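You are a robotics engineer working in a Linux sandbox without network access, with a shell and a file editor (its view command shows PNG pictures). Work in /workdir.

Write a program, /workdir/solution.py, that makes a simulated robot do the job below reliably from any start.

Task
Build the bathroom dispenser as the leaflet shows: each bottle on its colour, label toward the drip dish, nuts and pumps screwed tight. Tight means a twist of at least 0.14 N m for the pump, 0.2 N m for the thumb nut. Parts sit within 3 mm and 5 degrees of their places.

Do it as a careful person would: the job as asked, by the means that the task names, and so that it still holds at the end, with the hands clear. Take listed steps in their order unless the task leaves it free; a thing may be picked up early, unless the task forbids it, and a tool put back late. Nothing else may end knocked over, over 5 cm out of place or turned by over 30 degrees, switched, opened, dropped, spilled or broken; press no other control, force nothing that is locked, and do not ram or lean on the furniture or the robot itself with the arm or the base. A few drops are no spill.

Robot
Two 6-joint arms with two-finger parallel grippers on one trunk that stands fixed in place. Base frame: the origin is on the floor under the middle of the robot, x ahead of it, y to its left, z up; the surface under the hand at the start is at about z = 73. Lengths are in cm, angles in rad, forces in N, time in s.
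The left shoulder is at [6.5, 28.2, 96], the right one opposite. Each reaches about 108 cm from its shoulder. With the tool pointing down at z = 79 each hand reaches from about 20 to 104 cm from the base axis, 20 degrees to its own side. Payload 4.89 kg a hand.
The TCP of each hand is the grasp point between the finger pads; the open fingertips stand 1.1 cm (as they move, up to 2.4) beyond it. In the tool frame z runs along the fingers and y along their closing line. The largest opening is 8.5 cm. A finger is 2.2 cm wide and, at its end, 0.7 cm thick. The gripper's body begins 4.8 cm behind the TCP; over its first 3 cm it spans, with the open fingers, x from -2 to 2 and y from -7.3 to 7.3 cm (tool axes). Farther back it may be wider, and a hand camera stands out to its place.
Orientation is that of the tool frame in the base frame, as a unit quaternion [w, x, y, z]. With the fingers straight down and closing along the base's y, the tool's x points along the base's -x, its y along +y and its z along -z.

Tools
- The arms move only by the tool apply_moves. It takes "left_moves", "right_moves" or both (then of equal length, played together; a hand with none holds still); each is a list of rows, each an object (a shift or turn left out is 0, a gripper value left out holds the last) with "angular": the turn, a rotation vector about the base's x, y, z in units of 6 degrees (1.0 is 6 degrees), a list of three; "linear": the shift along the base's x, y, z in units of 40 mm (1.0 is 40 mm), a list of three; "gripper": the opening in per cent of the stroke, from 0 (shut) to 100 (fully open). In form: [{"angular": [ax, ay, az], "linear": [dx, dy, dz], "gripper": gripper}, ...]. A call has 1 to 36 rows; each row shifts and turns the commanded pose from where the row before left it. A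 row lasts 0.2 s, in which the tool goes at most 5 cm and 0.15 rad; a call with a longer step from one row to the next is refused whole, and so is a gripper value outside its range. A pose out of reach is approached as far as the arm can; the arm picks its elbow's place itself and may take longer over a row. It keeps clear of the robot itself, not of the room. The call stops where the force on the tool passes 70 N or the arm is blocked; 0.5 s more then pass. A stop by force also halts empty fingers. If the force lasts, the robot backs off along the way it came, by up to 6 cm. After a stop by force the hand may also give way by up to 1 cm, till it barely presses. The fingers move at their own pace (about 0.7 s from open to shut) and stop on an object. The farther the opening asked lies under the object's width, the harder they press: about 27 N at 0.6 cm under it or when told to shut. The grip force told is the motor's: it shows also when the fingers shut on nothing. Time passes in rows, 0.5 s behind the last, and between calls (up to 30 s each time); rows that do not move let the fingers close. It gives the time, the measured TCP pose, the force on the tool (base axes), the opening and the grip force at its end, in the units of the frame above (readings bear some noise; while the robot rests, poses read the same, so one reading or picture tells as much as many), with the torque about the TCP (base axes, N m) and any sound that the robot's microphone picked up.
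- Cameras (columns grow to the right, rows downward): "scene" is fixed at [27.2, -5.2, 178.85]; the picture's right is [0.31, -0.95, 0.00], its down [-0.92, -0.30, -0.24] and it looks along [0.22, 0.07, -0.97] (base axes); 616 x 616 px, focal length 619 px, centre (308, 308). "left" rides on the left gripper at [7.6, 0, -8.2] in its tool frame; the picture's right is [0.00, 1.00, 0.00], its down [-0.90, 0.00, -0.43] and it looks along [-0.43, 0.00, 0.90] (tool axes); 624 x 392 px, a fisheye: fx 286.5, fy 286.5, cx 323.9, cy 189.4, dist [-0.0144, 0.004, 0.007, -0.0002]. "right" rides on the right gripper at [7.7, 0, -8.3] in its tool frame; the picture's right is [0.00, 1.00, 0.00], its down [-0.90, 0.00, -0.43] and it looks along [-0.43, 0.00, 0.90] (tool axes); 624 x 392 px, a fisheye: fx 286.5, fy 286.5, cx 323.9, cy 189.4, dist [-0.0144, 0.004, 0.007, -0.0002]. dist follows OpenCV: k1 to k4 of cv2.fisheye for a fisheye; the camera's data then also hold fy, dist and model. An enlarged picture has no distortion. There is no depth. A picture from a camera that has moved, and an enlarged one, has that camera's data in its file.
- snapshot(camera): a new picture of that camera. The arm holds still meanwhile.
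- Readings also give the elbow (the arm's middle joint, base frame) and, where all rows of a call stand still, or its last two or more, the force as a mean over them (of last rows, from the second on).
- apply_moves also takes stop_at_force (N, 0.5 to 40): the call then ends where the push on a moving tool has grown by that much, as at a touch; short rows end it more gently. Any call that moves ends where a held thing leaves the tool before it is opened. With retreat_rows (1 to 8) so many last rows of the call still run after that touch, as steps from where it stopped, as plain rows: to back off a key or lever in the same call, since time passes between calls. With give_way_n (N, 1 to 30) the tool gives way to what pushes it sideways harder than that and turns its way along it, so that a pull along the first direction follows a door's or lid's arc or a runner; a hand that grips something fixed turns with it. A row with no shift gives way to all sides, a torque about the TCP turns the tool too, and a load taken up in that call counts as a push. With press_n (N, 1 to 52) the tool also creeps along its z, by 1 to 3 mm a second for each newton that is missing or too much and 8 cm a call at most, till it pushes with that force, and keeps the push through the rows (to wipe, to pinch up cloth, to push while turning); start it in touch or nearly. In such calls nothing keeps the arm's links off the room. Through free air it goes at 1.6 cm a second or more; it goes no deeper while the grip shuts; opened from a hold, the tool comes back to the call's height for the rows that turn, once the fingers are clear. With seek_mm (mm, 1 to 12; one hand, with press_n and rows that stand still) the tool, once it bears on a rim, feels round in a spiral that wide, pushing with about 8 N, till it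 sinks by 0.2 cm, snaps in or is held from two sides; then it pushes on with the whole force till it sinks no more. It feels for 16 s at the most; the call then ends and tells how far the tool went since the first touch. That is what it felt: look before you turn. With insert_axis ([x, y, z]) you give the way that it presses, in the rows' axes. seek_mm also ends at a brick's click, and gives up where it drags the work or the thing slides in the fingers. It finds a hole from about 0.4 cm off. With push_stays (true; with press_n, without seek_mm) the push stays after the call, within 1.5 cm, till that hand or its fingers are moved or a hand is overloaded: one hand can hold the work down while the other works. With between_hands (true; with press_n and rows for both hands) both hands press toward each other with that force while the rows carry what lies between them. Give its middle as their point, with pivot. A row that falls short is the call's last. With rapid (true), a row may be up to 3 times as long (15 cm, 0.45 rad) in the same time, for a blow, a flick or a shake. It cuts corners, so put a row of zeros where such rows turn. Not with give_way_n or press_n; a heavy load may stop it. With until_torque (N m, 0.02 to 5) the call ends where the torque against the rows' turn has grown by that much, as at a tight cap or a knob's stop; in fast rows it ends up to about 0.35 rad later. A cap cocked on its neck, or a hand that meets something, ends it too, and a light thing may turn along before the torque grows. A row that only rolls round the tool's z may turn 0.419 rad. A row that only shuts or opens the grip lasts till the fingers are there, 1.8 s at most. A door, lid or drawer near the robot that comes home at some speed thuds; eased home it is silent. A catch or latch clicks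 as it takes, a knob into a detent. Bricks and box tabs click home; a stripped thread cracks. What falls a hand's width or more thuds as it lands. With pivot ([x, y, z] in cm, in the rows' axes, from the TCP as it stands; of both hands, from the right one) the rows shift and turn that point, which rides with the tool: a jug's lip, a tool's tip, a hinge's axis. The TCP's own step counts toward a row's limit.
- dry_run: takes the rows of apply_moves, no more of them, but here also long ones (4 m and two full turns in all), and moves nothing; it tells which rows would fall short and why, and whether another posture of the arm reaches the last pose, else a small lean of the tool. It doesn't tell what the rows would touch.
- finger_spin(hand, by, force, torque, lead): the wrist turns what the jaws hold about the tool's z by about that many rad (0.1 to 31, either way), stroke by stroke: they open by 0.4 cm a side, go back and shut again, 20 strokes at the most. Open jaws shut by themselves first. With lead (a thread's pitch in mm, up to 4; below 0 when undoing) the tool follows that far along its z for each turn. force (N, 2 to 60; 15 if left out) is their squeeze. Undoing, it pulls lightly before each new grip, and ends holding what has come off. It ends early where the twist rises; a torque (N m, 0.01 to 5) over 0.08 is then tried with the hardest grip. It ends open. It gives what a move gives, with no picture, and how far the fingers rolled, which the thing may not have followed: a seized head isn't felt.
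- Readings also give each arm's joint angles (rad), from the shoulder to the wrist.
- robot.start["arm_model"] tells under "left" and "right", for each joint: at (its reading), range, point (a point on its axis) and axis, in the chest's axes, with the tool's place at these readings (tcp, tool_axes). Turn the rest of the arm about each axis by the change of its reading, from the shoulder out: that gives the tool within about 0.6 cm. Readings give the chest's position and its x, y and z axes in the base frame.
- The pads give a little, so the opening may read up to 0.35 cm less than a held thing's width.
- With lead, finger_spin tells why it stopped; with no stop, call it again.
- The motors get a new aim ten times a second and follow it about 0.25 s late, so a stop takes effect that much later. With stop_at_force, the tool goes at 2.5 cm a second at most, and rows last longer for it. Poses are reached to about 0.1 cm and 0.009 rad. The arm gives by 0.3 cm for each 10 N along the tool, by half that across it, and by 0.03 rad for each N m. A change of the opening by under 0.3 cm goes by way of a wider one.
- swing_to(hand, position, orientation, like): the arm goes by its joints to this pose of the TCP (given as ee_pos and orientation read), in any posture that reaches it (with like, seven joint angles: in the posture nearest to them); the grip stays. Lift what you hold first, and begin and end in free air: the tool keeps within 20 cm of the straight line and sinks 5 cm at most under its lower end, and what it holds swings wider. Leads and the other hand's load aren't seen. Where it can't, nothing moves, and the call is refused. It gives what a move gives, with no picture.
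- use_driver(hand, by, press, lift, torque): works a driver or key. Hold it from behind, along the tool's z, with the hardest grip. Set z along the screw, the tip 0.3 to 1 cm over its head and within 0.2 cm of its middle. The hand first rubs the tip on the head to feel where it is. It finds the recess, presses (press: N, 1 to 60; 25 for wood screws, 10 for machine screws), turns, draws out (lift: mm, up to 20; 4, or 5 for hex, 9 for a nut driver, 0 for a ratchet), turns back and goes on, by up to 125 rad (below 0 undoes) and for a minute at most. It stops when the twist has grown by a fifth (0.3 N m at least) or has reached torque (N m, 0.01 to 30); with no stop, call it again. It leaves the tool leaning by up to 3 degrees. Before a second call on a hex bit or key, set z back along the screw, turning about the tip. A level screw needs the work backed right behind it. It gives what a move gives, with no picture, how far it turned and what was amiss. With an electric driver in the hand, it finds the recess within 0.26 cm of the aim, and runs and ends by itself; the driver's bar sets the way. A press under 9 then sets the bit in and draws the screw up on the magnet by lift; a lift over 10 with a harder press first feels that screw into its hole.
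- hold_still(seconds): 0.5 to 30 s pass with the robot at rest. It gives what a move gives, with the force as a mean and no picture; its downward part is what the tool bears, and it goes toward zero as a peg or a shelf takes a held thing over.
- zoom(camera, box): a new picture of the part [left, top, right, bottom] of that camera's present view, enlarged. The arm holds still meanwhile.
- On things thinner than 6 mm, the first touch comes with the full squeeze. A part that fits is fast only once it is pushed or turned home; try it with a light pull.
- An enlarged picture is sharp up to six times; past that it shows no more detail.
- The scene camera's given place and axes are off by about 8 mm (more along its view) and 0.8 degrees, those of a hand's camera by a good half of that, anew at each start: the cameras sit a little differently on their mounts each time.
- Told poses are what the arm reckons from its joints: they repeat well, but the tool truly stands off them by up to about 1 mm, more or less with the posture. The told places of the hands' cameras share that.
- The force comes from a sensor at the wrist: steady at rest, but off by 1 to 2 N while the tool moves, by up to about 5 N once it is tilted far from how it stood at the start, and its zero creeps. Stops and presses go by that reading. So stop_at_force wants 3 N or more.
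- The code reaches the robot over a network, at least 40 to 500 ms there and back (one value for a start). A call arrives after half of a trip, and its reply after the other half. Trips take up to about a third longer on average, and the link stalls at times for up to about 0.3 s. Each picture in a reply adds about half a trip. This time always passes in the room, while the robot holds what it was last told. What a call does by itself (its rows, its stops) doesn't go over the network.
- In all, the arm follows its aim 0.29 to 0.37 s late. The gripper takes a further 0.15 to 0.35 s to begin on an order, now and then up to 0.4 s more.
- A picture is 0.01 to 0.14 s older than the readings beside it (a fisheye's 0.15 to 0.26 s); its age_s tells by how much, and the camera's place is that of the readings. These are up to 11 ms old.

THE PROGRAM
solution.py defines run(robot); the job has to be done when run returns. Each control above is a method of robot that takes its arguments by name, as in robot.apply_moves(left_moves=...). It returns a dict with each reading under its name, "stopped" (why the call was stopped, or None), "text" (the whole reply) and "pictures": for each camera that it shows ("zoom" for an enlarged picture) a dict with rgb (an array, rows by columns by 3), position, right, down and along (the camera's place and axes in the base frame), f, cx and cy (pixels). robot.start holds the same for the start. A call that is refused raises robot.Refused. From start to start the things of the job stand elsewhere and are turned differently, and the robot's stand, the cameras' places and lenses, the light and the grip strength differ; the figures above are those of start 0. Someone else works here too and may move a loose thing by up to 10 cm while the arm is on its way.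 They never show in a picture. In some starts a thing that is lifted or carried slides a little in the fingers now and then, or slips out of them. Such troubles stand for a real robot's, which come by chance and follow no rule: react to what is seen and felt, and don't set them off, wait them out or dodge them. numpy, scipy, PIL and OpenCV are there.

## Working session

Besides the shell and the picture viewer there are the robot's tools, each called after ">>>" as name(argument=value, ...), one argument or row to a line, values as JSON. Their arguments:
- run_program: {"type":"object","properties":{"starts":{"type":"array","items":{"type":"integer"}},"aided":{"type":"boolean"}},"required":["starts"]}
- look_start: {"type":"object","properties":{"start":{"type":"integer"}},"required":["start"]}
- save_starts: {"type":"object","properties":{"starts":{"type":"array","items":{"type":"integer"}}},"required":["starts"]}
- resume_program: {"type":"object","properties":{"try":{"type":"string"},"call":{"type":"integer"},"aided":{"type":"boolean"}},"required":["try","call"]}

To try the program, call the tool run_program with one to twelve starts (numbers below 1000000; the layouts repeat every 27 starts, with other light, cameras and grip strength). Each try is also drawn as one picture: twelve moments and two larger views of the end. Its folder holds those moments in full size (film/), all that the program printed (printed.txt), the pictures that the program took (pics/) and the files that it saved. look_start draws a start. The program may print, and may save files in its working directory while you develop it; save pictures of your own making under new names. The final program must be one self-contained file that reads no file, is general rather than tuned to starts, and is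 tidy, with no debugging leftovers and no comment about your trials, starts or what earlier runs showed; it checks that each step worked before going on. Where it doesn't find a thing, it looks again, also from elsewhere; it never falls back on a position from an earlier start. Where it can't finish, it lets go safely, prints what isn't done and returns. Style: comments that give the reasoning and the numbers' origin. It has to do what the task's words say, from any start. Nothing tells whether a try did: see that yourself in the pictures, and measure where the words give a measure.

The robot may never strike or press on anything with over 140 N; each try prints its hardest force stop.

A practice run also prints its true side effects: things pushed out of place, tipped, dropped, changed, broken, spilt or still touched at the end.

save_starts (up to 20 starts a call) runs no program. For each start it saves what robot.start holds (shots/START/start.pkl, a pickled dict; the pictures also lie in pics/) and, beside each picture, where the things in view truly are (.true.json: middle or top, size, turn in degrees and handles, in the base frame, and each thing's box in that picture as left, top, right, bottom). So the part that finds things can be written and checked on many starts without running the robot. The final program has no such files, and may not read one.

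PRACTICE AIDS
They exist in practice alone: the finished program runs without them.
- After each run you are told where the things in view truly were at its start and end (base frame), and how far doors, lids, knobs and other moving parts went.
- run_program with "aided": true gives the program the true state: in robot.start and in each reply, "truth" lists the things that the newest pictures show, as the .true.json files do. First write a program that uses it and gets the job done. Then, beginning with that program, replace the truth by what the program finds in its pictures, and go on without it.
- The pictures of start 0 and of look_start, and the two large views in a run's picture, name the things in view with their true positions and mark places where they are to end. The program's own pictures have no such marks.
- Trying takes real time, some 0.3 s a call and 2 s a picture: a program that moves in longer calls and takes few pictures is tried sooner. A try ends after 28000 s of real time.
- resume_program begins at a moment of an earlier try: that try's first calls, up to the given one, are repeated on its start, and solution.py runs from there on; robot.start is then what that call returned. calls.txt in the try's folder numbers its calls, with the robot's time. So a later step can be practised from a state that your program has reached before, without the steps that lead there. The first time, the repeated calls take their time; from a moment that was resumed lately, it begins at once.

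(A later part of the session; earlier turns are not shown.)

```bash
cd /workdir && cat src/a_geometry.py src/b_models.py
```

```text
import collections
import functools
import itertools

import cv2
import numpy as np
import scipy.spatial
from scipy.optimize import least_squares
from scipy.spatial.transform import Rotation

# ----------------------------------------------------------------------------
# Geometry. Lengths are in cm, angles in degrees unless said otherwise, and a
# pose is a 4 x 4 matrix.
# ----------------------------------------------------------------------------
EX, EY, EZ = np.eye(3)
DOWN = np.diag([-1.0, 1.0, -1.0])  # fingers down, camera on the robot's side


def unit(v):
    v = np.asarray(v, float)
    return v / (np.linalg.norm(v, axis=-1, keepdims=True) + 1e-12)


def turn(axis, degrees):
    return Rotation.from_rotvec(np.radians(degrees) * unit(axis)).as_matrix()


def rotvec(R):
    return Rotation.from_matrix(R).as_rotvec()


def angle_between(a, b):
    return np.degrees(np.arccos(np.clip(unit(a) @ unit(b), -1, 1)))


def wrap(degrees, period=360.0):
    return (degrees + period / 2) % period - period / 2


def pose(p=(0, 0, 0), R=np.eye(3)):
    T = np.eye(4)
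    T[:3, :3], T[:3, 3] = R, p
    return T


def upright(x, y, z, yaw=0.0):
    return pose((x, y, z), turn(EZ, yaw))


def inverse(T):
    return pose(-T[:3, :3].T @ T[:3, 3], T[:3, :3].T)


def shifted(T, d):
    return pose(T[:3, 3] + d, T[:3, :3])


def raised(T, height):
    return shifted(T, height * EZ)


def backed(T, distance):
    """A tool pose drawn back along the fingers."""
    return shifted(T, -distance * T[:3, 2])


def nudged(T, twist):
    """T turned about its own origin by twist[:3] (rad) and shifted by twist[3:]."""
    return pose(T[:3, 3] + twist[3:], Rotation.from_rotvec(twist[:3]).as_matrix() @ T[:3, :3])


def between(A, B, share):
    step = np.r_[rotvec(B[:3, :3] @ A[:3, :3].T), B[:3, 3] - A[:3, 3]]
    return nudged(A, share * step)


def gap(A, B):
    """Distance and angle between two poses."""
    return (np.linalg.norm(A[:3, 3] - B[:3, 3]),
            np.degrees(np.linalg.norm(rotvec(A[:3, :3] @ B[:3, :3].T))))


def carry(T, points):
    return np.asarray(points, float) @ T[:3, :3].T + T[:3, 3]


def carry_all(poses, points):
    return points @ np.swapaxes(poses[:, :3, :3], 1, 2) + poses[:, None, :3, 3]


def heading(v):
    return np.degrees(np.arctan2(v[1], v[0]))


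def yaw_of(T):
    return heading(T[:3, 0])


def tilt_of(T):
    return angle_between(T[:3, 2], EZ)


def frame(z, x):
    """The rotation with this z axis whose x axis is nearest to x."""
    z = unit(z)
    x = unit(x - (x @ z) * z)
    return np.column_stack([x, np.cross(z, x), z])


def grid(*axes):
    return np.array(list(itertools.product(*axes)), float)


def span(half, step):
    n = int(np.ceil(half / step - 1e-9))
    return np.linspace(-half, half, 2 * n + 1)


class Solid:
    """A box, or a cylinder along its own z, given by its pose and half sizes."""

    def __init__(self, T, half, is_round=False):
        self.T, self.half, self.is_round = T, np.asarray(half, float), is_round

    def at(self, T):
        return Solid(T @ self.T, self.half, self.is_round)

    def local(self, points):
        return (points - self.T[:3, 3]) @ self.T[:3, :3]

    def distance(self, points):
        q = np.abs(self.local(points))
        if self.is_round:
            q = np.stack([np.hypot(q[..., 0], q[..., 1]), q[..., 2]], -1) - self.half[1:]
        else:
            q = q - self.half
        return np.linalg.norm(np.maximum(q, 0), axis=-1) + np.minimum(q.max(-1), 0)

    def hides(self, eye, points, grow):
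        """Which sight lines from the eye to the points pass through the solid."""
        half = np.maximum(self.half + grow, 1e-3)
        o = self.local(eye)
        d = self.local(points) - o
        if ((o > half) & (d.min(0) + o > half) | (o < -half) & (d.max(0) + o < -half)).any():
            return np.zeros(len(d), bool)
        d[np.abs(d) < 1e-9] = 1e-9
        a, b = (-half - o) / d, (half - o) / d
        enter, leave = np.minimum(a, b).max(1), np.maximum(a, b).min(1)
        if self.is_round:
            dd = (d[:, :2] ** 2).sum(1)
            middle = -(d[:, :2] @ o[:2]) / dd
            square = middle ** 2 - (o[:2] @ o[:2] - half[0] ** 2) / dd
            root = np.where(square > 0, np.sqrt(np.abs(square)), -1e9)
            enter, leave = np.maximum(enter, middle - root), np.minimum(leave, middle + root)
        return np.maximum(enter, 0) < np.minimum(leave, 1)

    def skin(self, step):
        """Points on the surface, at most `step` apart."""
        ax = [np.linspace(-h, h, int(np.ceil(2 * h / step)) + 1) for h in self.half]
        if self.is_round:
            r = self.half[0]
            a = np.linspace(0, 2 * np.pi, max(8, int(2 * np.pi * r / step) + 1), endpoint=False)
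            points = [(r * np.cos(t), r * np.sin(t), z) for t in a for z in ax[2]]
            points += [q for q in grid(ax[0], ax[1], ax[2][[0, -1]]) if np.hypot(*q[:2]) < r]
        else:
            points = grid(*ax)
            points = points[(np.abs(points) > self.half - 1e-6).any(1)]
        return carry(self.T, points)


def box(x, y, z):
    """A box from its ranges along the three axes."""
    low, high = np.sort([x, y, z]).T
    return Solid(pose((low + high) / 2), (high - low) / 2)


def cylinder(radius, z, x=0.0, y=0.0):
    return Solid(pose((x, y, (z[0] + z[1]) / 2)), (radius, radius, abs(z[1] - z[0]) / 2), True)


def rod(p, q, radius):
    p, q = np.asarray(p, float), np.asarray(q, float)
    R = frame(q - p, np.array([0.53, 0.71, 0.46]))  # any x axis that is not along the rod
    return Solid(pose((p + q) / 2, R), (radius, radius, np.linalg.norm(q - p) / 2), True)


# An edge is a row of samples (point, tangent, radius). With a radius, the point lies on the axis
# of a rounded edge or a rod, and the picture shows the outline at that distance to one side.
def line(p, q, radius=0.0, step=0.25):
    p, q = np.asarray(p, float), np.asarray(q, float)
    n = max(2, int(np.linalg.norm(q - p) / step))
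    points = p + np.outer((np.arange(n) + 0.5) / n, q - p)
    sides = (radius, -radius) if radius else (0.0,)
    return np.vstack([np.c_[points, np.tile(unit(q - p), (n, 1)), np.full(n, r)] for r in sides])


def rectangle(hx, hy, z, x=0.0, y=0.0, radius=0.0, step=0.25):
    c = [np.array([x + i * hx, y + j * hy, z]) for i, j in ((1, 1), (-1, 1), (-1, -1), (1, -1))]
    return np.vstack([line(c[i - 1], c[i], radius, step) for i in range(4)])


def circle(radius, z, x=0.0, y=0.0, step=0.15):
    a = np.linspace(0, 2 * np.pi, max(16, int(2 * np.pi * radius / step)), endpoint=False)
    c, s, o = np.cos(a), np.sin(a), np.zeros(len(a))
    return np.c_[x + radius * c, y + radius * s, z + o, -s, c, o, o]


class Shape:
    """A part's model: solids, which hide and collide, and the edges that pictures show."""

    def __init__(self, solids, edges):
        self.solids, self.edges = solids, np.vstack(edges)
        self.skin = functools.cache(lambda step: np.vstack([s.skin(step) for s in solids]))
        low, high = self.skin(1.0).min(0), self.skin(1.0).max(0)
        self.middle, self.radius = (low + high) / 2, np.linalg.norm(high - low) / 2

    def at(self, T):
        return [s.at(T) for s in self.solids]

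    def edges_at(self, T):
        return np.c_[carry(T, self.edges[:, :3]), self.edges[:, 3:6] @ T[:3, :3].T, self.edges[:, 6]]


def joined(*pieces):
    """One shape from several, each given with its pose."""
    return Shape([solid for shape, T in pieces for solid in shape.at(T)], [shape.edges_at(T) for shape, T in pieces])


# ----------------------------------------------------------------------------
# Models. The sizes were measured by fitting these edges to calibrated pictures.
# Each origin is the middle of the underside, unless said otherwise.
# ----------------------------------------------------------------------------
def walls(hx, hy, thickness, z, x=0.0, y=0.0):
    return [wall for s in (-1, 1) for wall in (
        box((x + s * hx, x + s * (hx - thickness)), (y - hy, y + hy), z),
        box((x - hx, x + hx), (y + s * hy, y + s * (hy - thickness)), z))]


def rim(hx, hy, thickness, z, x=0.0, y=0.0):
    return np.vstack([rectangle(hx - inset, hy - inset, z, x, y) for inset in (0, thickness)])


def block(hx, hy, height):
    """The solid and the twelve edges of a block."""
    uprights = [line((x, y, 0), (x, y, height)) for x, y in grid((-hx, hx), (-hy, hy))]
    return (box((-hx, hx), (-hy, hy), (0, height)),
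            np.vstack([rectangle(hx, hy, 0), rectangle(hx, hy, height), *uprights]))


# The base's x runs from the dish to the bottles, its y along the row of bottles.
PLATE, ROW_X, DISH_X = 2.0, 2.6, -3.5
POCKET_Y, POST_Y = (6.0, 0.0, -6.0), (11.6, -11.6)
POST_TOP, SLEEVE_HEIGHT, BAR_THICKNESS, NECK_TOP = 14.4, 10.5, 0.8, 12.8
BAR_Z = PLATE + SLEEVE_HEIGHT
NECK_OVERLAP = 0.9  # a pump's collar goes this far over the neck before it rests on the thread
NUT_WIDTH, PUMP_WIDTH = 2.65, 3.25

BASE = Shape(
    [box((-6, 6), (-13.5, 13.5), (0, PLATE)), *walls(2.18, 8.88, 0.19, (PLATE, 2.7), DISH_X),
     *[wall for y in POCKET_Y for wall in walls(2.68, 2.68, 0.14, (PLATE, 3.3), ROW_X, y)],
     *[cylinder(0.38, (PLATE, POST_TOP - 0.1), ROW_X, y) for y in POST_Y]],
    [rectangle(5.98, 13.47, PLATE, step=0.4), rim(2.18, 8.88, 0.19, 2.7, DISH_X),
     *[rim(2.68, 2.68, 0.14, 3.3, ROW_X, y) for y in POCKET_Y],
     *[rectangle(2.0, 2.0, PLATE, ROW_X, y) for y in POCKET_Y],
     *[line((ROW_X, y, PLATE), (ROW_X, y, 13), 0.38) for y in POST_Y],
     *[circle(0.29, POST_TOP, ROW_X, y) for y in POST_Y]])

DISH = Shape([*walls(1.8, 8.5, 0.27, (0, 1.8)), box((-1.8, 1.8), (-8.5, 8.5), (0, 0.25))],
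             [rim(1.8, 8.5, 0.27, 1.8), rectangle(1.8, 8.5, 0, step=0.5), rectangle(1.53, 8.23, 0.25, step=0.5)])

# The body is 4.6 square with edges rounded by 0.3; the label is on its -x face.
BOTTLE = Shape(
    [box((-2.0, 2.0), (-2.3, 2.3), (0.3, 10.1)), box((-2.3, 2.3), (-2.0, 2.0), (0.3, 10.1)),
     box((-2.0, 2.0), (-2.0, 2.0), (0, 10.4)), cylinder(1.2, (10.4, 12.65))],
    [rectangle(2.0, 2.0, 10.1, radius=0.3), rectangle(2.0, 2.0, 0.3, radius=0.3),
     *[line((x, y, 0.5), (x, y, 10), 0.3) for x, y in grid((-2.0, 2.0), (-2.0, 2.0))],
     circle(0.87, NECK_TOP), circle(1.2, 12.66), line((0, 0, 10.6), (0, 0, 12.6), 1.2)])

SLEEVE = Shape([cylinder(0.875, (0, SLEEVE_HEIGHT))],
               [*[circle(r, z) for r in (0.875, 0.56) for z in (0, SLEEVE_HEIGHT)],
                line((0, 0, 0.1), (0, 0, SLEEVE_HEIGHT - 0.1), 0.875)])

BAR = Shape([block(2.1, 13.0, BAR_THICKNESS)[0]],
            [block(2.1, 13.0, BAR_THICKNESS)[1],
             *[circle(1.36, z, 0, y) for y in POCKET_Y for z in (0, BAR_THICKNESS)],
             *[circle(0.47, z, 0, y, 0.1) for y in POST_Y for z in (0, BAR_THICKNESS)]])

NUT = Shape([cylinder(1.32, (0, 1.39)), cylinder(0.9, (1.39, 1.74))],
            [circle(1.3, 0), circle(1.3, 1.39), circle(1.04, 1.39), circle(0.9, 1.74),
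             line((0, 0, 0.1), (0, 0, 1.3), 1.32, 0.15)])

# The pump's origin is the middle of its collar's lower rim; its spout points along x.
TUBE_LENGTH = 8.85
PUMP_SOLIDS = [cylinder(1.62, (0, 1.8)), cylinder(0.26, (-TUBE_LENGTH, 0)), cylinder(0.45, (1.8, 3.2)),
               cylinder(1.18, (3.2, 4.4)), rod((1.1, 0, 4.05), (3.35, 0, 4.05), 0.38)]
PUMP_BODY = Shape(PUMP_SOLIDS[:-1], [
    line((0, 0, -8.6), (0, 0, 0), 0.26), circle(0.15, -TUBE_LENGTH), circle(1.62, 0), circle(1.62, 1.8),
    line((0, 0, 0.1), (0, 0, 1.7), 1.62, 0.15), line((0, 0, 1.9), (0, 0, 3.1), 0.45, 0.15),
    circle(1.18, 3.2), circle(1.18, 4.4), line((0, 0, 3.3), (0, 0, 4.3), 1.18, 0.15)])
SPOUT = Shape(PUMP_SOLIDS, [line((1.2, 0, 4.05), (3.2, 0, 4.05), 0.38, 0.1),
                            line((3.35, -0.25, 4.05), (3.35, 0.25, 4.05), step=0.1),
                            line((3.35, 0, 3.8), (3.35, 0, 4.3), step=0.1)])
PUMP = Shape(PUMP_SOLIDS, [PUMP_BODY.edges, SPOUT.edges])

# What else stands near the job: the holders of the pumps, the sleeves and the bar, and the leaflet.
RACK_HEIGHT, BOARD_HEIGHT, PEG_HEIGHT, STAND_HEIGHT = 9.4, 0.8, 4.0, 1.2
RACK = Shape([block(11.0, 2.0, RACK_HEIGHT)[0], box((-12.6, 12.6), (-1.6, 1.6), (0, 0.3))],
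             [block(11.0, 2.0, RACK_HEIGHT)[1], *[circle(0.4, RACK_HEIGHT, x) for x in (-7.5, 0, 7.5)]])
BOARD = [box((-6, 6), (-2, 2), (-BOARD_HEIGHT, 0)), *[cylinder(0.45, (0, PEG_HEIGHT), x) for x in (-3.5, 3.5)]]
STAND = [box((-1.2, 1.2), (-10, 10), (-STAND_HEIGHT, 0)),
         *[box((-2.9, 2.9), (y - 0.7, y + 0.7), (-STAND_HEIGHT, 0.4)) for y in (-9, 9)]]
# An A3 sheet that leans back by 30 degrees; the origin lies under its lower edge.
SHEET = pose((0, 0, 0.6), turn(EY, 30))
LEAFLET = Shape([box((0, 0.3), (-21, 21), (-0.6, 29.7)).at(SHEET), box((1, 15), (-21, 21), (0, 1))],
                [line(*carry(SHEET, ends), step=0.5) for ends in (
                    [(0, -21, 0), (0, 21, 0)], [(0, -21, 0), (0, -21, 12)], [(0, 21, 0), (0, 21, 12)])])

FULL_OPENING = 8.53


def fingertip(opening):
    """How far the tips stand beyond the TCP: they swing forward on an arc as they shut."""
    return np.interp(opening, (0, 3.4, 6.0, FULL_OPENING), (2.4, 2.28, 1.88, 1.1))


def gripper_solids(opening):
    """The hand in the tool frame, from the fingertips back; the last two carry the camera."""
    h, tip = opening / 2, fingertip(opening)
    root, knuckle = tip - 3.75, 6.3 + 0.12 * opening
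    fingers = [box((-x, x), (s * h, s * y), z) for x, y, z in (
        (1.1, h + 0.9, (tip - 1.2, tip)), (1.1, h + 1.25, (root, tip - 1.2)),
        (1.4, h + 2.3, (root - 1.0, root)), (1.95, min(h + 4.2, knuckle), (-4.8, root - 1.0)))
        for s in (-1, 1)]
    return fingers + [box((-1.95, 1.95), (-knuckle, knuckle), (-9.3, -4.8)),
                      cylinder(3.9, (-16, -8.0)), box((-5.3, -3), (-2.5, 2.5), (-12.2, -7.8)),
                      box((3, 7), (-1.5, 1.5), (-15, -10)), box((6.0, 10), (-2.3, 2.3), (-12, -7.6))]


@functools.cache
def gripper_skin(opening):
    """Points on the hand, and the room each wants: the fingers are known best."""
    solids = gripper_solids(opening)
    steps = [0.4] * 2 + [0.6] * 2 + [0.8] * 4 + [1.3] * 5
    skins = [solid.skin(step) for solid, step in zip(solids, steps)]
    room = [np.full(len(skin), 0.6 * (step - 0.4)) for skin, step in zip(skins, steps)]
    return np.vstack(skins), np.concatenate(room)


def clearance(points, solids, room=0.0, far=3.0):
    """For each row of points the least distance to the solids, less the points' room."""
    result, room = np.full(len(points), far), np.broadcast_to(room, points.shape[1])
    reach = far + room.max()
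    low, high = points.min(1) - reach, points.max(1) + reach
    for solid in solids:
        middle, half = solid.T[:3, 3], np.abs(solid.T[:3, :3]) @ solid.half
        rows = np.flatnonzero(((low < middle + half) & (high > middle - half)).all(1))
        if len(rows):
            i, j = np.nonzero((np.abs(points[rows] - middle) < half + reach).all(2))
            np.minimum.at(result, rows[i], solid.distance(points[rows[i], j]) - room[j])
    return result
```

```bash
cd /workdir && cat src/c_fit.py
```

```text
# ----------------------------------------------------------------------------
# Pictures, and fitting a model's edges to them
# ----------------------------------------------------------------------------
class View:
    """One enlarged (hence undistorted) picture of a hand camera."""

    def __init__(self, picture, arm):
        # On a log scale an edge is as strong in shade as in full light; the offset keeps
        # the grain of black areas down.
        self.tone = cv2.GaussianBlur(np.log(np.ascontiguousarray(picture["rgb"], np.float32) + 25), (0, 0), 1.0)
        self.f, self.centre = picture["f"], np.array([picture["cx"], picture["cy"]])
        self.told = pose(picture["position"], frame(np.array(picture["along"], float),
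                                                    np.array(picture["right"], float)))
        self.arm = arm  # it holds the calibration, which so reaches earlier views too
        self.hand = []  # the robot's solids that may be in the way

    @property
    def T(self):
        return shifted(self.told @ self.arm.mount, self.arm.offset)

    @property
    def eye(self):
        return self.T[:3, 3]

    def project(self, points):
        T = self.T
        X = (points - T[:3, 3]) @ T[:3, :3]
        depth = np.maximum(X[..., 2], 1e-3)
        return self.centre + self.f * X[..., :2] / depth[..., None], depth

    def sees(self, points, solids=(), border=3):
        uv, depth = self.project(points)
        seen = (depth > 2) & (uv > border).all(1) & (uv < np.array(self.tone.shape[1::-1]) - border).all(1)
        # Other things count as a little larger, since they are known less well.
        for solid in (*self.hand, *solids):
            if seen.any():
                seen[seen] = ~solid.hides(self.eye, points[seen], 0.12)
        return seen

    def free(self):
        """1 where the robot's own hands do not fill the picture."""
        mask = np.ones(self.tone.shape[:2], np.uint8)
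        for solid in self.hand:
            uv, depth = self.project(solid.skin(2.0))
            if (depth > 1).any():
                hull = cv2.convexHull(np.clip(uv[depth > 1], -5000, 5000).astype(np.int32))
                cv2.fillConvexPoly(mask, hull, 0)
        return cv2.erode(mask, np.ones((9, 9)))

    def gradient(self):
        """Direction (rad) and strength (0 to 1) of the edge at each pixel."""
        gx, gy = (cv2.Sobel(self.tone, cv2.CV_32F, *d) / 8 for d in ((1, 0), (0, 1)))
        a, b = (gx * gx - gy * gy).sum(2), (2 * gx * gy).sum(2)
        square = np.hypot(a, b)
        # Only the crest of an edge counts, or strong edges would be wider than faint ones.
        crest = square / (cv2.dilate(square, np.ones((3, 3))) + 1e-9)
        return np.arctan2(b, a) / 2, crest * square / (square + 0.025 ** 2) * self.free

    def read(self, image, uv, border=cv2.BORDER_REPLICATE):
        uv = np.asarray(uv, np.float32)
        flat = uv.reshape(-1, 2)
        flat = np.pad(flat, ((0, -len(flat) % 1024), (0, 0))).reshape(-1, 1024, 2)
        out = cv2.remap(image, flat, None, cv2.INTER_LINEAR, borderMode=border)
        return out.reshape(-1, *image.shape[2:])[:uv.size // 2].reshape(uv.shape[:-1] + image.shape[2:])


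def outline(shape, T, view, others=()):
    """The points and tangents of the shape's edges that this view should show."""
    P, tangent = carry(T, shape.edges[:, :3]), shape.edges[:, 3:6] @ T[:3, :3].T
    P = P + shape.edges[:, 6:] * unit(np.cross(tangent, P - view.eye))
    seen = view.sees(P, others) & (np.abs((unit(P - view.eye) * tangent).sum(1)) < 0.97)
    for solid in shape.at(T):
        if seen.any():
            seen[seen] = ~solid.hides(view.eye, P[seen], -0.02)
    return P[seen], tangent[seen]


class Scan:
    """Edge strength along short lines across a model's outline in one view.

    Sample i moves along its line by slope[i] . dP pixels when its point moves by dP, so any
    small change of pose can be rated by looking up these lines alone.
    """

    def __init__(self, shape, T, view, reach, others=()):
        self.view = view
        self.P, tangent = outline(shape, T, view, others)
        self.count = len(self.P)
        if not self.count:
            return
        uv, depth = view.project(self.P)
        along = unit(view.project(self.P + 0.01 * tangent)[0] - uv)
        across = np.c_[-along[:, 1], along[:, 0]]
        self.slope = np.stack([((view.project(self.P + 0.01 * e)[0] - uv) * across).sum(1) / 0.01
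                               for e in np.eye(3)], 1)
        self.scale = view.f / np.median(depth)  # pixels per cm
        self.half = int(reach * self.scale) + 4
        steps = np.arange(-self.half - 1, self.half + 2)
        lines = uv[:, None] + steps[None, :, None] * across[:, None]
        tone = sum(view.read(view.tone, lines + k * along[:, None]) for k in (-2.5, 0, 2.5)) / 3
        slope = np.linalg.norm(tone[:, 2:] - tone[:, :-2], axis=2) / 2
        # Grain gives slopes of about 0.005 per pixel, the faintest true edges about 0.02.
        self.strength = slope ** 2 / (slope ** 2 + 0.02 ** 2)
        left, mid, right = slope[:, :-2], slope[:, 1:-1], slope[:, 2:]
        is_peak = (mid > left) & (mid >= right) & (mid > 0.008)
        vertex = (left - right) / (2 * np.minimum(left - 2 * mid + right, -1e-9))
        self.peaks = np.where(is_peak, steps[2:-2] + vertex, 1e4)
        self.weights = np.where(is_peak, self.strength[:, 1:-1], 0)

    def jacobian(self, origin):
        return np.c_[np.cross(self.P - origin, self.slope), self.slope]

    def rate(self, shifts, blur):
        """The summed edge strength for each row of pixel shifts, with a tolerance of `blur` cm."""
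        sigma = max(blur * self.scale, 1.0)
        table = np.pad(self.weights, ((0, 0), (1, 1)))
        soft = table.copy()
        for k in range(1, int(2 * sigma) + 1):
            w = np.exp(-0.5 * (k / sigma) ** 2)
            soft[:, k:] = np.maximum(soft[:, k:], w * table[:, :-k])
            soft[:, :-k] = np.maximum(soft[:, :-k], w * table[:, k:])
        index = np.clip(np.rint(shifts).astype(int) + self.half, 0, 2 * self.half)
        return soft[np.arange(self.count), index].sum(-1)

    def match(self, shift, blur):
        """For each sample the offset of its likeliest edge, and the trust in it."""
        sigma = max(blur * self.scale, 0.8)
        trust = self.weights * np.exp(-0.5 * ((self.peaks - shift[:, None]) / sigma) ** 2)
        rows, best = np.arange(self.count), trust.argmax(1)
        return np.where(trust[rows, best] > 1e-6, self.peaks[rows, best], shift), trust[rows, best]


def scan_all(shape, T, views, reach, others=()):
    scans = [Scan(shape, T, v, reach, others) for v in views]
    return [s for s in scans if s.count >= 8]


def settle(scans, jacobians, spread, start, blurs):
    """Least squares on the edges, with ever less tolerance, under a prior of this spread."""
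    x = np.array(start, float)
    for blur in blurs:
        for _ in range(3):
            A, b = np.diag(1 / spread ** 2), np.zeros(len(x))
            for scan, J in zip(scans, jacobians):
                offset, trust = scan.match(J @ x, blur)
                # Neighbouring samples share their errors, so each counts as 2 px or 1 mm off.
                w = trust / (4 + (0.1 * scan.scale) ** 2)
                A += (J * w[:, None]).T @ J
                b += J.T @ (w * offset)
            x = np.linalg.solve(A, b)
    return x


def support(scans, blur=0.05):
    """The share of the expected outline that the pictures bear out."""
    trust = [s.match(np.zeros(s.count), blur)[1] for s in scans]
    return np.concatenate(trust).mean() if trust else 0.0


def fit(shape, T, views, spread, search=None, others=(), axes=np.eye(3)):
    """Refine a pose on the views' edges; return it with its support.

    `spread` is how far it may be off: three turns (degrees) and three shifts along `axes`.
    `search` has the same form and gives the ranges that are first tried out in steps.
    """
    to_rad = np.r_[np.full(3, np.pi / 180), np.ones(3)]
    spread = np.maximum(np.asarray(spread, float) * to_rad, 1e-6)
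    basis = np.kron(np.eye(2), axes)
    size = np.linalg.norm(shape.edges[:, :3], axis=1).mean()
    lever = np.r_[np.full(3, size), np.ones(3)]
    if search is not None:
        ranges = np.asarray(search, float) * to_rad * lever
        step = 0.08
        while np.prod(2 * np.ceil(ranges / step) + 1) > 12000:
            step *= 1.15
        tries = grid(*[span(r, step) for r in ranges]) / lever
        scans = scan_all(shape, T, views, np.linalg.norm(ranges) + 0.2, others)
        if not scans:
            return T, 0.0
        score = sum(s.rate(tries.astype(np.float32) @ (s.jacobian(T[:3, 3]) @ basis).T.astype(np.float32), 0.6 * step)
                    for s in scans)
        T = nudged(T, basis @ tries[score.argmax()])
    for blurs in ((0.12, 0.07), (0.05, 0.03)):
        scans = scan_all(shape, T, views, 0.45, others)
        if not scans:
            return T, 0.0
        T = nudged(T, basis @ settle(scans, [s.jacobian(T[:3, 3]) @ basis for s in scans],
                                     spread, np.zeros(6), blurs))
    return T, support(scan_all(shape, T, views, 0.2, others))
```

```bash
cd /workdir && cat src/e_find.py
```

```text
# ----------------------------------------------------------------------------
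# Finding things
# ----------------------------------------------------------------------------
class Overhead:
    """Several views laid over each other on level planes: what truly lies at a plane's
    height falls together there, and all else smears out."""

    CELL = 0.2

    def __init__(self, views, low, high):
        self.views, self.low = views, np.array(low[:2], float)
        self.size = np.ceil((np.array(high[:2]) - self.low) / self.CELL).astype(int)
        self.fields = [self.level_edges(view) for view in views]
        self.layers = {}

    @staticmethod
    def level_edges(view):
        """Each edge as twice the heading that it would have if it were level."""
        angle, strength = view.gradient()
        v, u = np.indices(angle.shape, np.float32)
        c, s = np.cos(angle), np.sin(angle)
        normal = np.dstack([c, s, -(c * (u - view.centre[0]) + s * (v - view.centre[1])) / view.f])
        nx, ny = np.moveaxis(normal @ view.T[:2, :3].T, 2, 0)
        field = np.dstack([ny * ny - nx * nx, -2 * nx * ny]) * (strength / (nx * nx + ny * ny + 1e-9))[..., None]
        return cv2.GaussianBlur(field.astype(np.float32), (0, 0), 1.5)

    def merge(self, images, z):
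        """The mean of one image for each view on the plane at height z."""
        total, count = 0, 0.5  # the half counts against what one view alone claims
        for view, image in zip(self.views, images):
            K = np.array([[view.f, 0, view.centre[0]], [0, view.f, view.centre[1]], [0, 0, 1]])
            H = K @ view.T[:3, :3].T @ np.c_[self.CELL * EX, self.CELL * EY, np.r_[self.low, z] - view.eye]
            warped = cv2.warpPerspective(np.dstack([image, view.free]), H, tuple(self.size),
                                         flags=cv2.INTER_LINEAR | cv2.WARP_INVERSE_MAP)
            total, count = total + warped[..., :-1], count + warped[..., -1:]
        return total / count

    def layer(self, z):
        if z not in self.layers:
            self.layers[z] = self.merge(self.fields, z)
        return self.layers[z]

    def peaks(self, score, apart, count):
        """The highest local maxima of a map, as (row, column)."""
        width = 2 * int(apart / self.CELL) + 1
        found = np.argwhere((score >= cv2.dilate(score, np.ones((width, width)))) & (score > 0.01))
        return found[np.argsort(-score[tuple(found.T)])[:count]]

    def place(self, peak):
        return self.low + self.CELL * peak[::-1]

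    def candidates(self, shape, rest, yaws, others, count):
        """The likeliest poses of a shape that rests like `rest`, turned to a yaw within a range."""
        P, tangent = carry(rest, shape.edges[:, :3]), shape.edges[:, 3:6] @ rest[:3, :3].T
        P = P + shape.edges[:, 6:] * unit(np.cross(tangent, EZ))
        keep = np.hypot(tangent[:, 0], tangent[:, 1]) > 0.4
        for solid in shape.at(rest):
            keep &= ~solid.hides(rest[:3, 3] + 1000 * EZ, P, 0.05) | (solid.distance(P + 0.3 * EZ) > 0.1)
        chosen = np.random.default_rng(0).permutation(np.flatnonzero(keep))[:90]
        P, twice = P[chosen], 2 * np.arctan2(tangent[chosen, 1], tangent[chosen, 0])
        radius = np.linalg.norm(P[:, :2], axis=1).max()
        pad = int(radius / self.CELL) + 2
        heights = np.round(P[:, 2] / 0.4) * 0.4
        layers = {z: cv2.split(cv2.copyMakeBorder(self.layer(z), *[pad] * 4, cv2.BORDER_CONSTANT))
                  for z in set(heights)}
        (w, h), best, best_yaw = self.size, np.zeros(self.size[::-1], np.float32), 0
        # In one step of yaw the farthest edge moves by 0.4 cm.
        for yaw in np.linspace(*yaws, int(np.radians(yaws[1] - yaws[0]) * radius / 0.4) + 1):
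            cells = np.rint(P[:, :2] @ turn(EZ, yaw)[:2, :2].T / self.CELL).astype(int) + pad
            score = np.zeros((h, w), np.float32)
            for (i, j), z, a in zip(cells, heights, twice + 2 * np.radians(yaw)):
                for channel, weight in zip(layers[z], (np.cos(a), np.sin(a))):
                    cv2.scaleAdd(channel[j:j + h, i:i + w], weight / len(P), score, score)
            best_yaw, best = np.where(score > best, yaw, best_yaw), np.maximum(score, best)
        poses = [upright(*self.place(peak), 0, best_yaw[tuple(peak)]) @ rest
                 for peak in self.peaks(best, 1.0, count + 25)]
        return [T for T in poses if not overlaps(shape, T, others)][:count]

    def bare_places(self, table, things):
        """Places 2 cm apart, and whether the table shows there with no edge, gap or strange thing."""
        places = np.c_[self.low + grid(*[np.arange(0, n * self.CELL, 2.0) for n in self.size])]
        places = np.c_[places, np.full(len(places), table)]
        plain, count = np.zeros(len(places)), np.zeros(len(places))
        for view in self.views:
            seen = view.sees(places + 0.2 * EZ, things, border=8)
            if seen.any():
                tone = view.read(view.tone, view.project(places[seen])[0]) - view.arm.grey
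                plain[seen] += (np.ptp(tone, axis=1) < 0.25) & (tone[:, 1] > -0.55)
                count += seen
        # Where a known part stands there is table too, once the part is gone.
        covered = clearance(places[:, None], things) < 1.5
        return places, covered | (plain > 0.7 * count)


def overlaps(shape, T, solids):
    """Whether a good share of the shape would lie in or right on other things."""
    points = shape.skin(1.0)
    points = carry(T, points[points[:, 2] > -0.1])  # a pump's tube may well be inside its rack
    return (clearance(points[:, None], solids, far=0.5) < 0.05).mean() > 0.45


def best_views(shape, T, views, others=(), count=6):
    """The views that show most of the shape, and largest."""
    points = carry(T, shape.edges[::max(1, len(shape.edges) // 24), :3])
    near = [s for s in others if s.distance(T[:3, 3]) < 25]
    worth = np.array([view.sees(points, near).mean() ** 2 * view.f / np.linalg.norm(view.eye - T[:3, 3])
                      for view in views])
    return [views[i] for i in np.argsort(-worth)[:count] if worth[i] > 0.15 * worth.max()]


def colour_at(points, views, solids=()):
    """The median colour of surface points, against the table's: log of red and of blue over
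    green, and log brightness."""
    tones = []
    for view in views:
        seen = view.sees(points)
        for solid in solids:
            if seen.any():
                seen[seen] = ~solid.hides(view.eye, points[seen], -0.05)
        if seen.any():
            tones.append(view.read(view.tone, view.project(points[seen])[0]) - view.arm.grey)
    if not tones:
        return np.full(3, np.nan)
    r, g, b = np.vstack(tones).T
    return np.median([r - g, b - g, (r + g + b) / 3], axis=1)


def colour_of(shape, T, views, others=()):
    # A pump is known by its collar; its tube is pale.
    points = shape.solids[0].skin(0.5) if shape is PUMP else shape.skin(0.6)
    return colour_at(carry(T, points), views, [*shape.at(T), *others])


def label_evidence(T, views, others):
    """For the four sides of a bottle, from -x on round z: how much print each shows (nan if unseen)."""
    patch = grid([-2.32], span(1.7, 0.1), 5.5 + span(3.3, 0.1))
    evidence = np.full(4, np.nan)
    for side in range(4):
        face = T @ upright(0, 0, 0, 90 * side)
        points, marks = carry(face, patch), []
        for view in views:
            sight = view.eye - points.mean(0)
            facing = -unit(sight) @ face[:3, 0]
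            sharpness = facing * view.f / np.linalg.norm(sight)
            # The print needs some 4 px per cm across the slant.
            if facing > 0.25 and sharpness > 4 and view.sees(points[::23], others).mean() > 0.95:
                tone = view.read(view.tone, view.project(points)[0]).reshape(35, -1, 3).mean(2)
                fine = cv2.GaussianBlur(tone, (0, 0), 1.0) - cv2.GaussianBlur(tone, (0, 0), 4.0)
                marks.append((sharpness, np.abs(fine[5:-5, 8:-8]).mean()))
        if marks:
            evidence[side] = np.median([mark for _, mark in sorted(marks)[-3:]])
    return evidence


class PumpSearch:
    """Pumps come to rest in any attitude, so they are sought in space: first a black lump,
    then the direction in which a tube leaves it, then the spout."""

    TUBE = np.outer(np.linspace(-8.3, -1.0, 8), EZ)
    BODY = np.array([(0, 0, 0.5), (0, 0, 1.3), (0, 0, 3.5), (0, 0, 4.1)])

    def __init__(self, overhead, table):
        self.overhead, self.table, self.maps = overhead, table, {}
        self.random = np.random.default_rng(0)
        lumps = []
        for view in overhead.views:
            px = view.f / max(view.eye[2] - table, 15)  # pixels per cm, roughly
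            tone = view.tone - view.arm.grey
            # The black plastic is under 0.45 of the table's brightness in every channel.
            dark = np.clip((-0.55 - tone.max(2)) / 0.25, 0, 1).astype(np.float32) * view.free
            angle, strength = view.gradient()
            lines = np.dstack([-np.cos(2 * angle), -np.sin(2 * angle)]) * strength[..., None]
            # A tube is a narrow streak, paler than the ground on both its sides.
            width = 2 * int(0.5 * px) + 1
            streak = cv2.morphologyEx(tone.min(2), cv2.MORPH_TOPHAT,
                                      cv2.getStructuringElement(cv2.MORPH_ELLIPSE, (width, width)))
            streak = cv2.dilate(np.clip(streak / 0.1 - 0.3, 0, 1) * (1 - dark), np.ones((5, 5)))
            self.maps[view] = np.dstack([
                cv2.GaussianBlur(dark, (0, 0), 0.25 * px),
                cv2.GaussianBlur(lines * streak[..., None], (0, 0), 0.25 * px),
                view.free]).astype(np.float32)
            small, large = (cv2.GaussianBlur(dark, (0, 0), r * px) for r in (0.8, 2.5))
            lumps.append(np.maximum(small - large, 0) * view.free)
        heights = table + np.arange(1.0, 16, 1.0)
        stack = np.array([overhead.merge(lumps, z)[..., 0] for z in heights])
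        self.seeds = [np.r_[overhead.place(peak), heights[stack[:, peak[0], peak[1]].argmax()]]
                      for peak in overhead.peaks(stack.max(0), 1.5, 30)]

    def rate(self, poses, views):
        points = carry_all(poses, np.vstack([self.TUBE, self.BODY]))
        n = len(self.TUBE)
        total, count = 0, 0.3
        for view in views:
            uv = view.project(points)[0]
            values = view.read(self.maps[view], uv, cv2.BORDER_CONSTANT)
            d = uv[:, n - 1] - uv[:, 0]
            twice = 2 * np.arctan2(d[:, 1], d[:, 0])[:, None]
            tube = values[:, :n, 1] * np.cos(twice) + values[:, :n, 2] * np.sin(twice)
            total = total + np.c_[np.minimum(2.5 * tube, 1), values[:, n:, 0]]
            count = count + values[..., 3]
        mean = total / count
        sunk = np.maximum(self.table - points[:, 0, 2], 0)
        return mean[:, :n].mean(1) * mean[:, n:].mean(1) ** 2 - sunk

    def poses(self, middles, axes, along):
        """Poses whose axis passes through each middle, which lies `along` above the collar's rim."""
        z = unit(axes)
        x = unit(np.cross(z, (0.53, 0.71, 0.46)))
        poses = np.tile(np.eye(4), (len(z), 1, 1))
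        poses[:, :3] = np.stack([x, np.cross(z, x), z, middles - along * z], 2)
        return poses

    def guess(self, seed, views):
        """The best pose near a lump, by a random search that closes in, and its rating."""
        n = 3000
        poses = self.poses(seed + self.random.normal(0, 0.3, (n, 3)), self.random.normal(size=(n, 3)),
                           self.random.uniform(0.5, 3.8, (n, 1)))
        for scatter in (0.5, 0.35, 0.2, 0.1):
            best = poses[np.argsort(-self.rate(poses, views))[:12]].repeat(40, 0)
            n = len(best)
            poses = self.poses(best[:, :3, 3] + self.random.normal(0, scatter, (n, 3)),
                               best[:, :3, 2] + self.random.normal(0, scatter / 6, (n, 3)), 0)
        rating = self.rate(poses, views)
        return poses[rating.argmax()], rating.max()

    def guesses(self, others):
        """Poses and ratings for all the lumps, the best first."""
        found = []
        for seed in self.seeds:
            views = [view for view in self.overhead.views if view.sees(seed[None] + 0.8 * EZ, others)[0]]
            views.sort(key=lambda view: np.linalg.norm(view.eye - seed))
            if len(views) > 1 and clearance(seed[None, None], others)[0] > 0.3:
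                found.append(self.guess(seed, views[:7]))
        return sorted(found, key=lambda guess: -guess[1])


def turn_spout(T, views, others):
    """The pump turned about its axis to where the pictures show the spout."""
    def borne_out(spin):
        scans = scan_all(SPOUT, T @ upright(0, 0, 0, spin), views, 0.3, others)
        return sum((scan.match(np.zeros(scan.count), 0.12)[1] - 0.3).sum() for scan in scans)

    return T @ upright(0, 0, 0, max(range(0, 360, 8), key=borne_out))


def fit_pump(T, views, others):
    for search in ((5, 5, 0, 0.2, 0.2, 0.8), (1.5, 1.5, 0, 0.2, 0.2, 0.2)):
        T, _ = fit(PUMP_BODY, T, views, (4, 4, 0, 0.4, 0.4, 0.5), search, others, T[:3, :3])
    T = turn_spout(T, views, others)
    return fit(PUMP, T, views, (2, 2, 8, 0.2, 0.2, 0.2), None, others, T[:3, :3])


def calibrate(base, views, arms):
    """Find both cameras' mounts and both arms' offsets from views of the base; return its pose.

    The base is fitted in each view alone, which tells where some marks on it lie in that
    picture. One base pose and the arms' errors then have to explain all the pictures.
    """
    marks = np.vstack([grid((-6, 6), (-13.5, 0, 13.5), (PLATE,)), grid((ROW_X,), POST_Y, (9,))])
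    # The base's shift and yaw; then for each arm the errors that the robot's description gives.
    prior = np.r_[5, 5, 2, 0.1, np.tile([0.02] * 3 + [1.0] * 3 + [0.07] * 3, 2)]

    def apply(x):
        for arm, errors in zip(arms, x[4:].reshape(2, 9)):
            arm.mount, arm.offset = nudged(np.eye(4), errors[:6]), errors[6:].copy()
        return nudged(base, np.r_[0, 0, x[3], x[:3]])

    def misfit(x):
        points = carry(apply(x), marks)
        return np.concatenate([(view.project(points)[0] - uv).ravel() for view, uv in seen] + [x / prior])

    x = np.zeros(len(prior))
    for search in ((0, 0, 0, 1.6, 1.6, 1.6), (0, 0, 0, 0.4, 0.4, 0), None):
        T = apply(x)
        fits = [(view, *fit(BASE, T, [view], np.ones(6), search)) for view in views]
        seen = [(view, view.project(carry(F, marks))[0]) for view, F, share in fits if share > 0.4]
        x = least_squares(misfit, x, loss="soft_l1", x_scale=prior).x
    if any(sum(view.arm is arm for view, _ in seen) < 3 for arm in arms):
        raise Trouble("the cameras did not see enough of the base")
    return apply(x)
```

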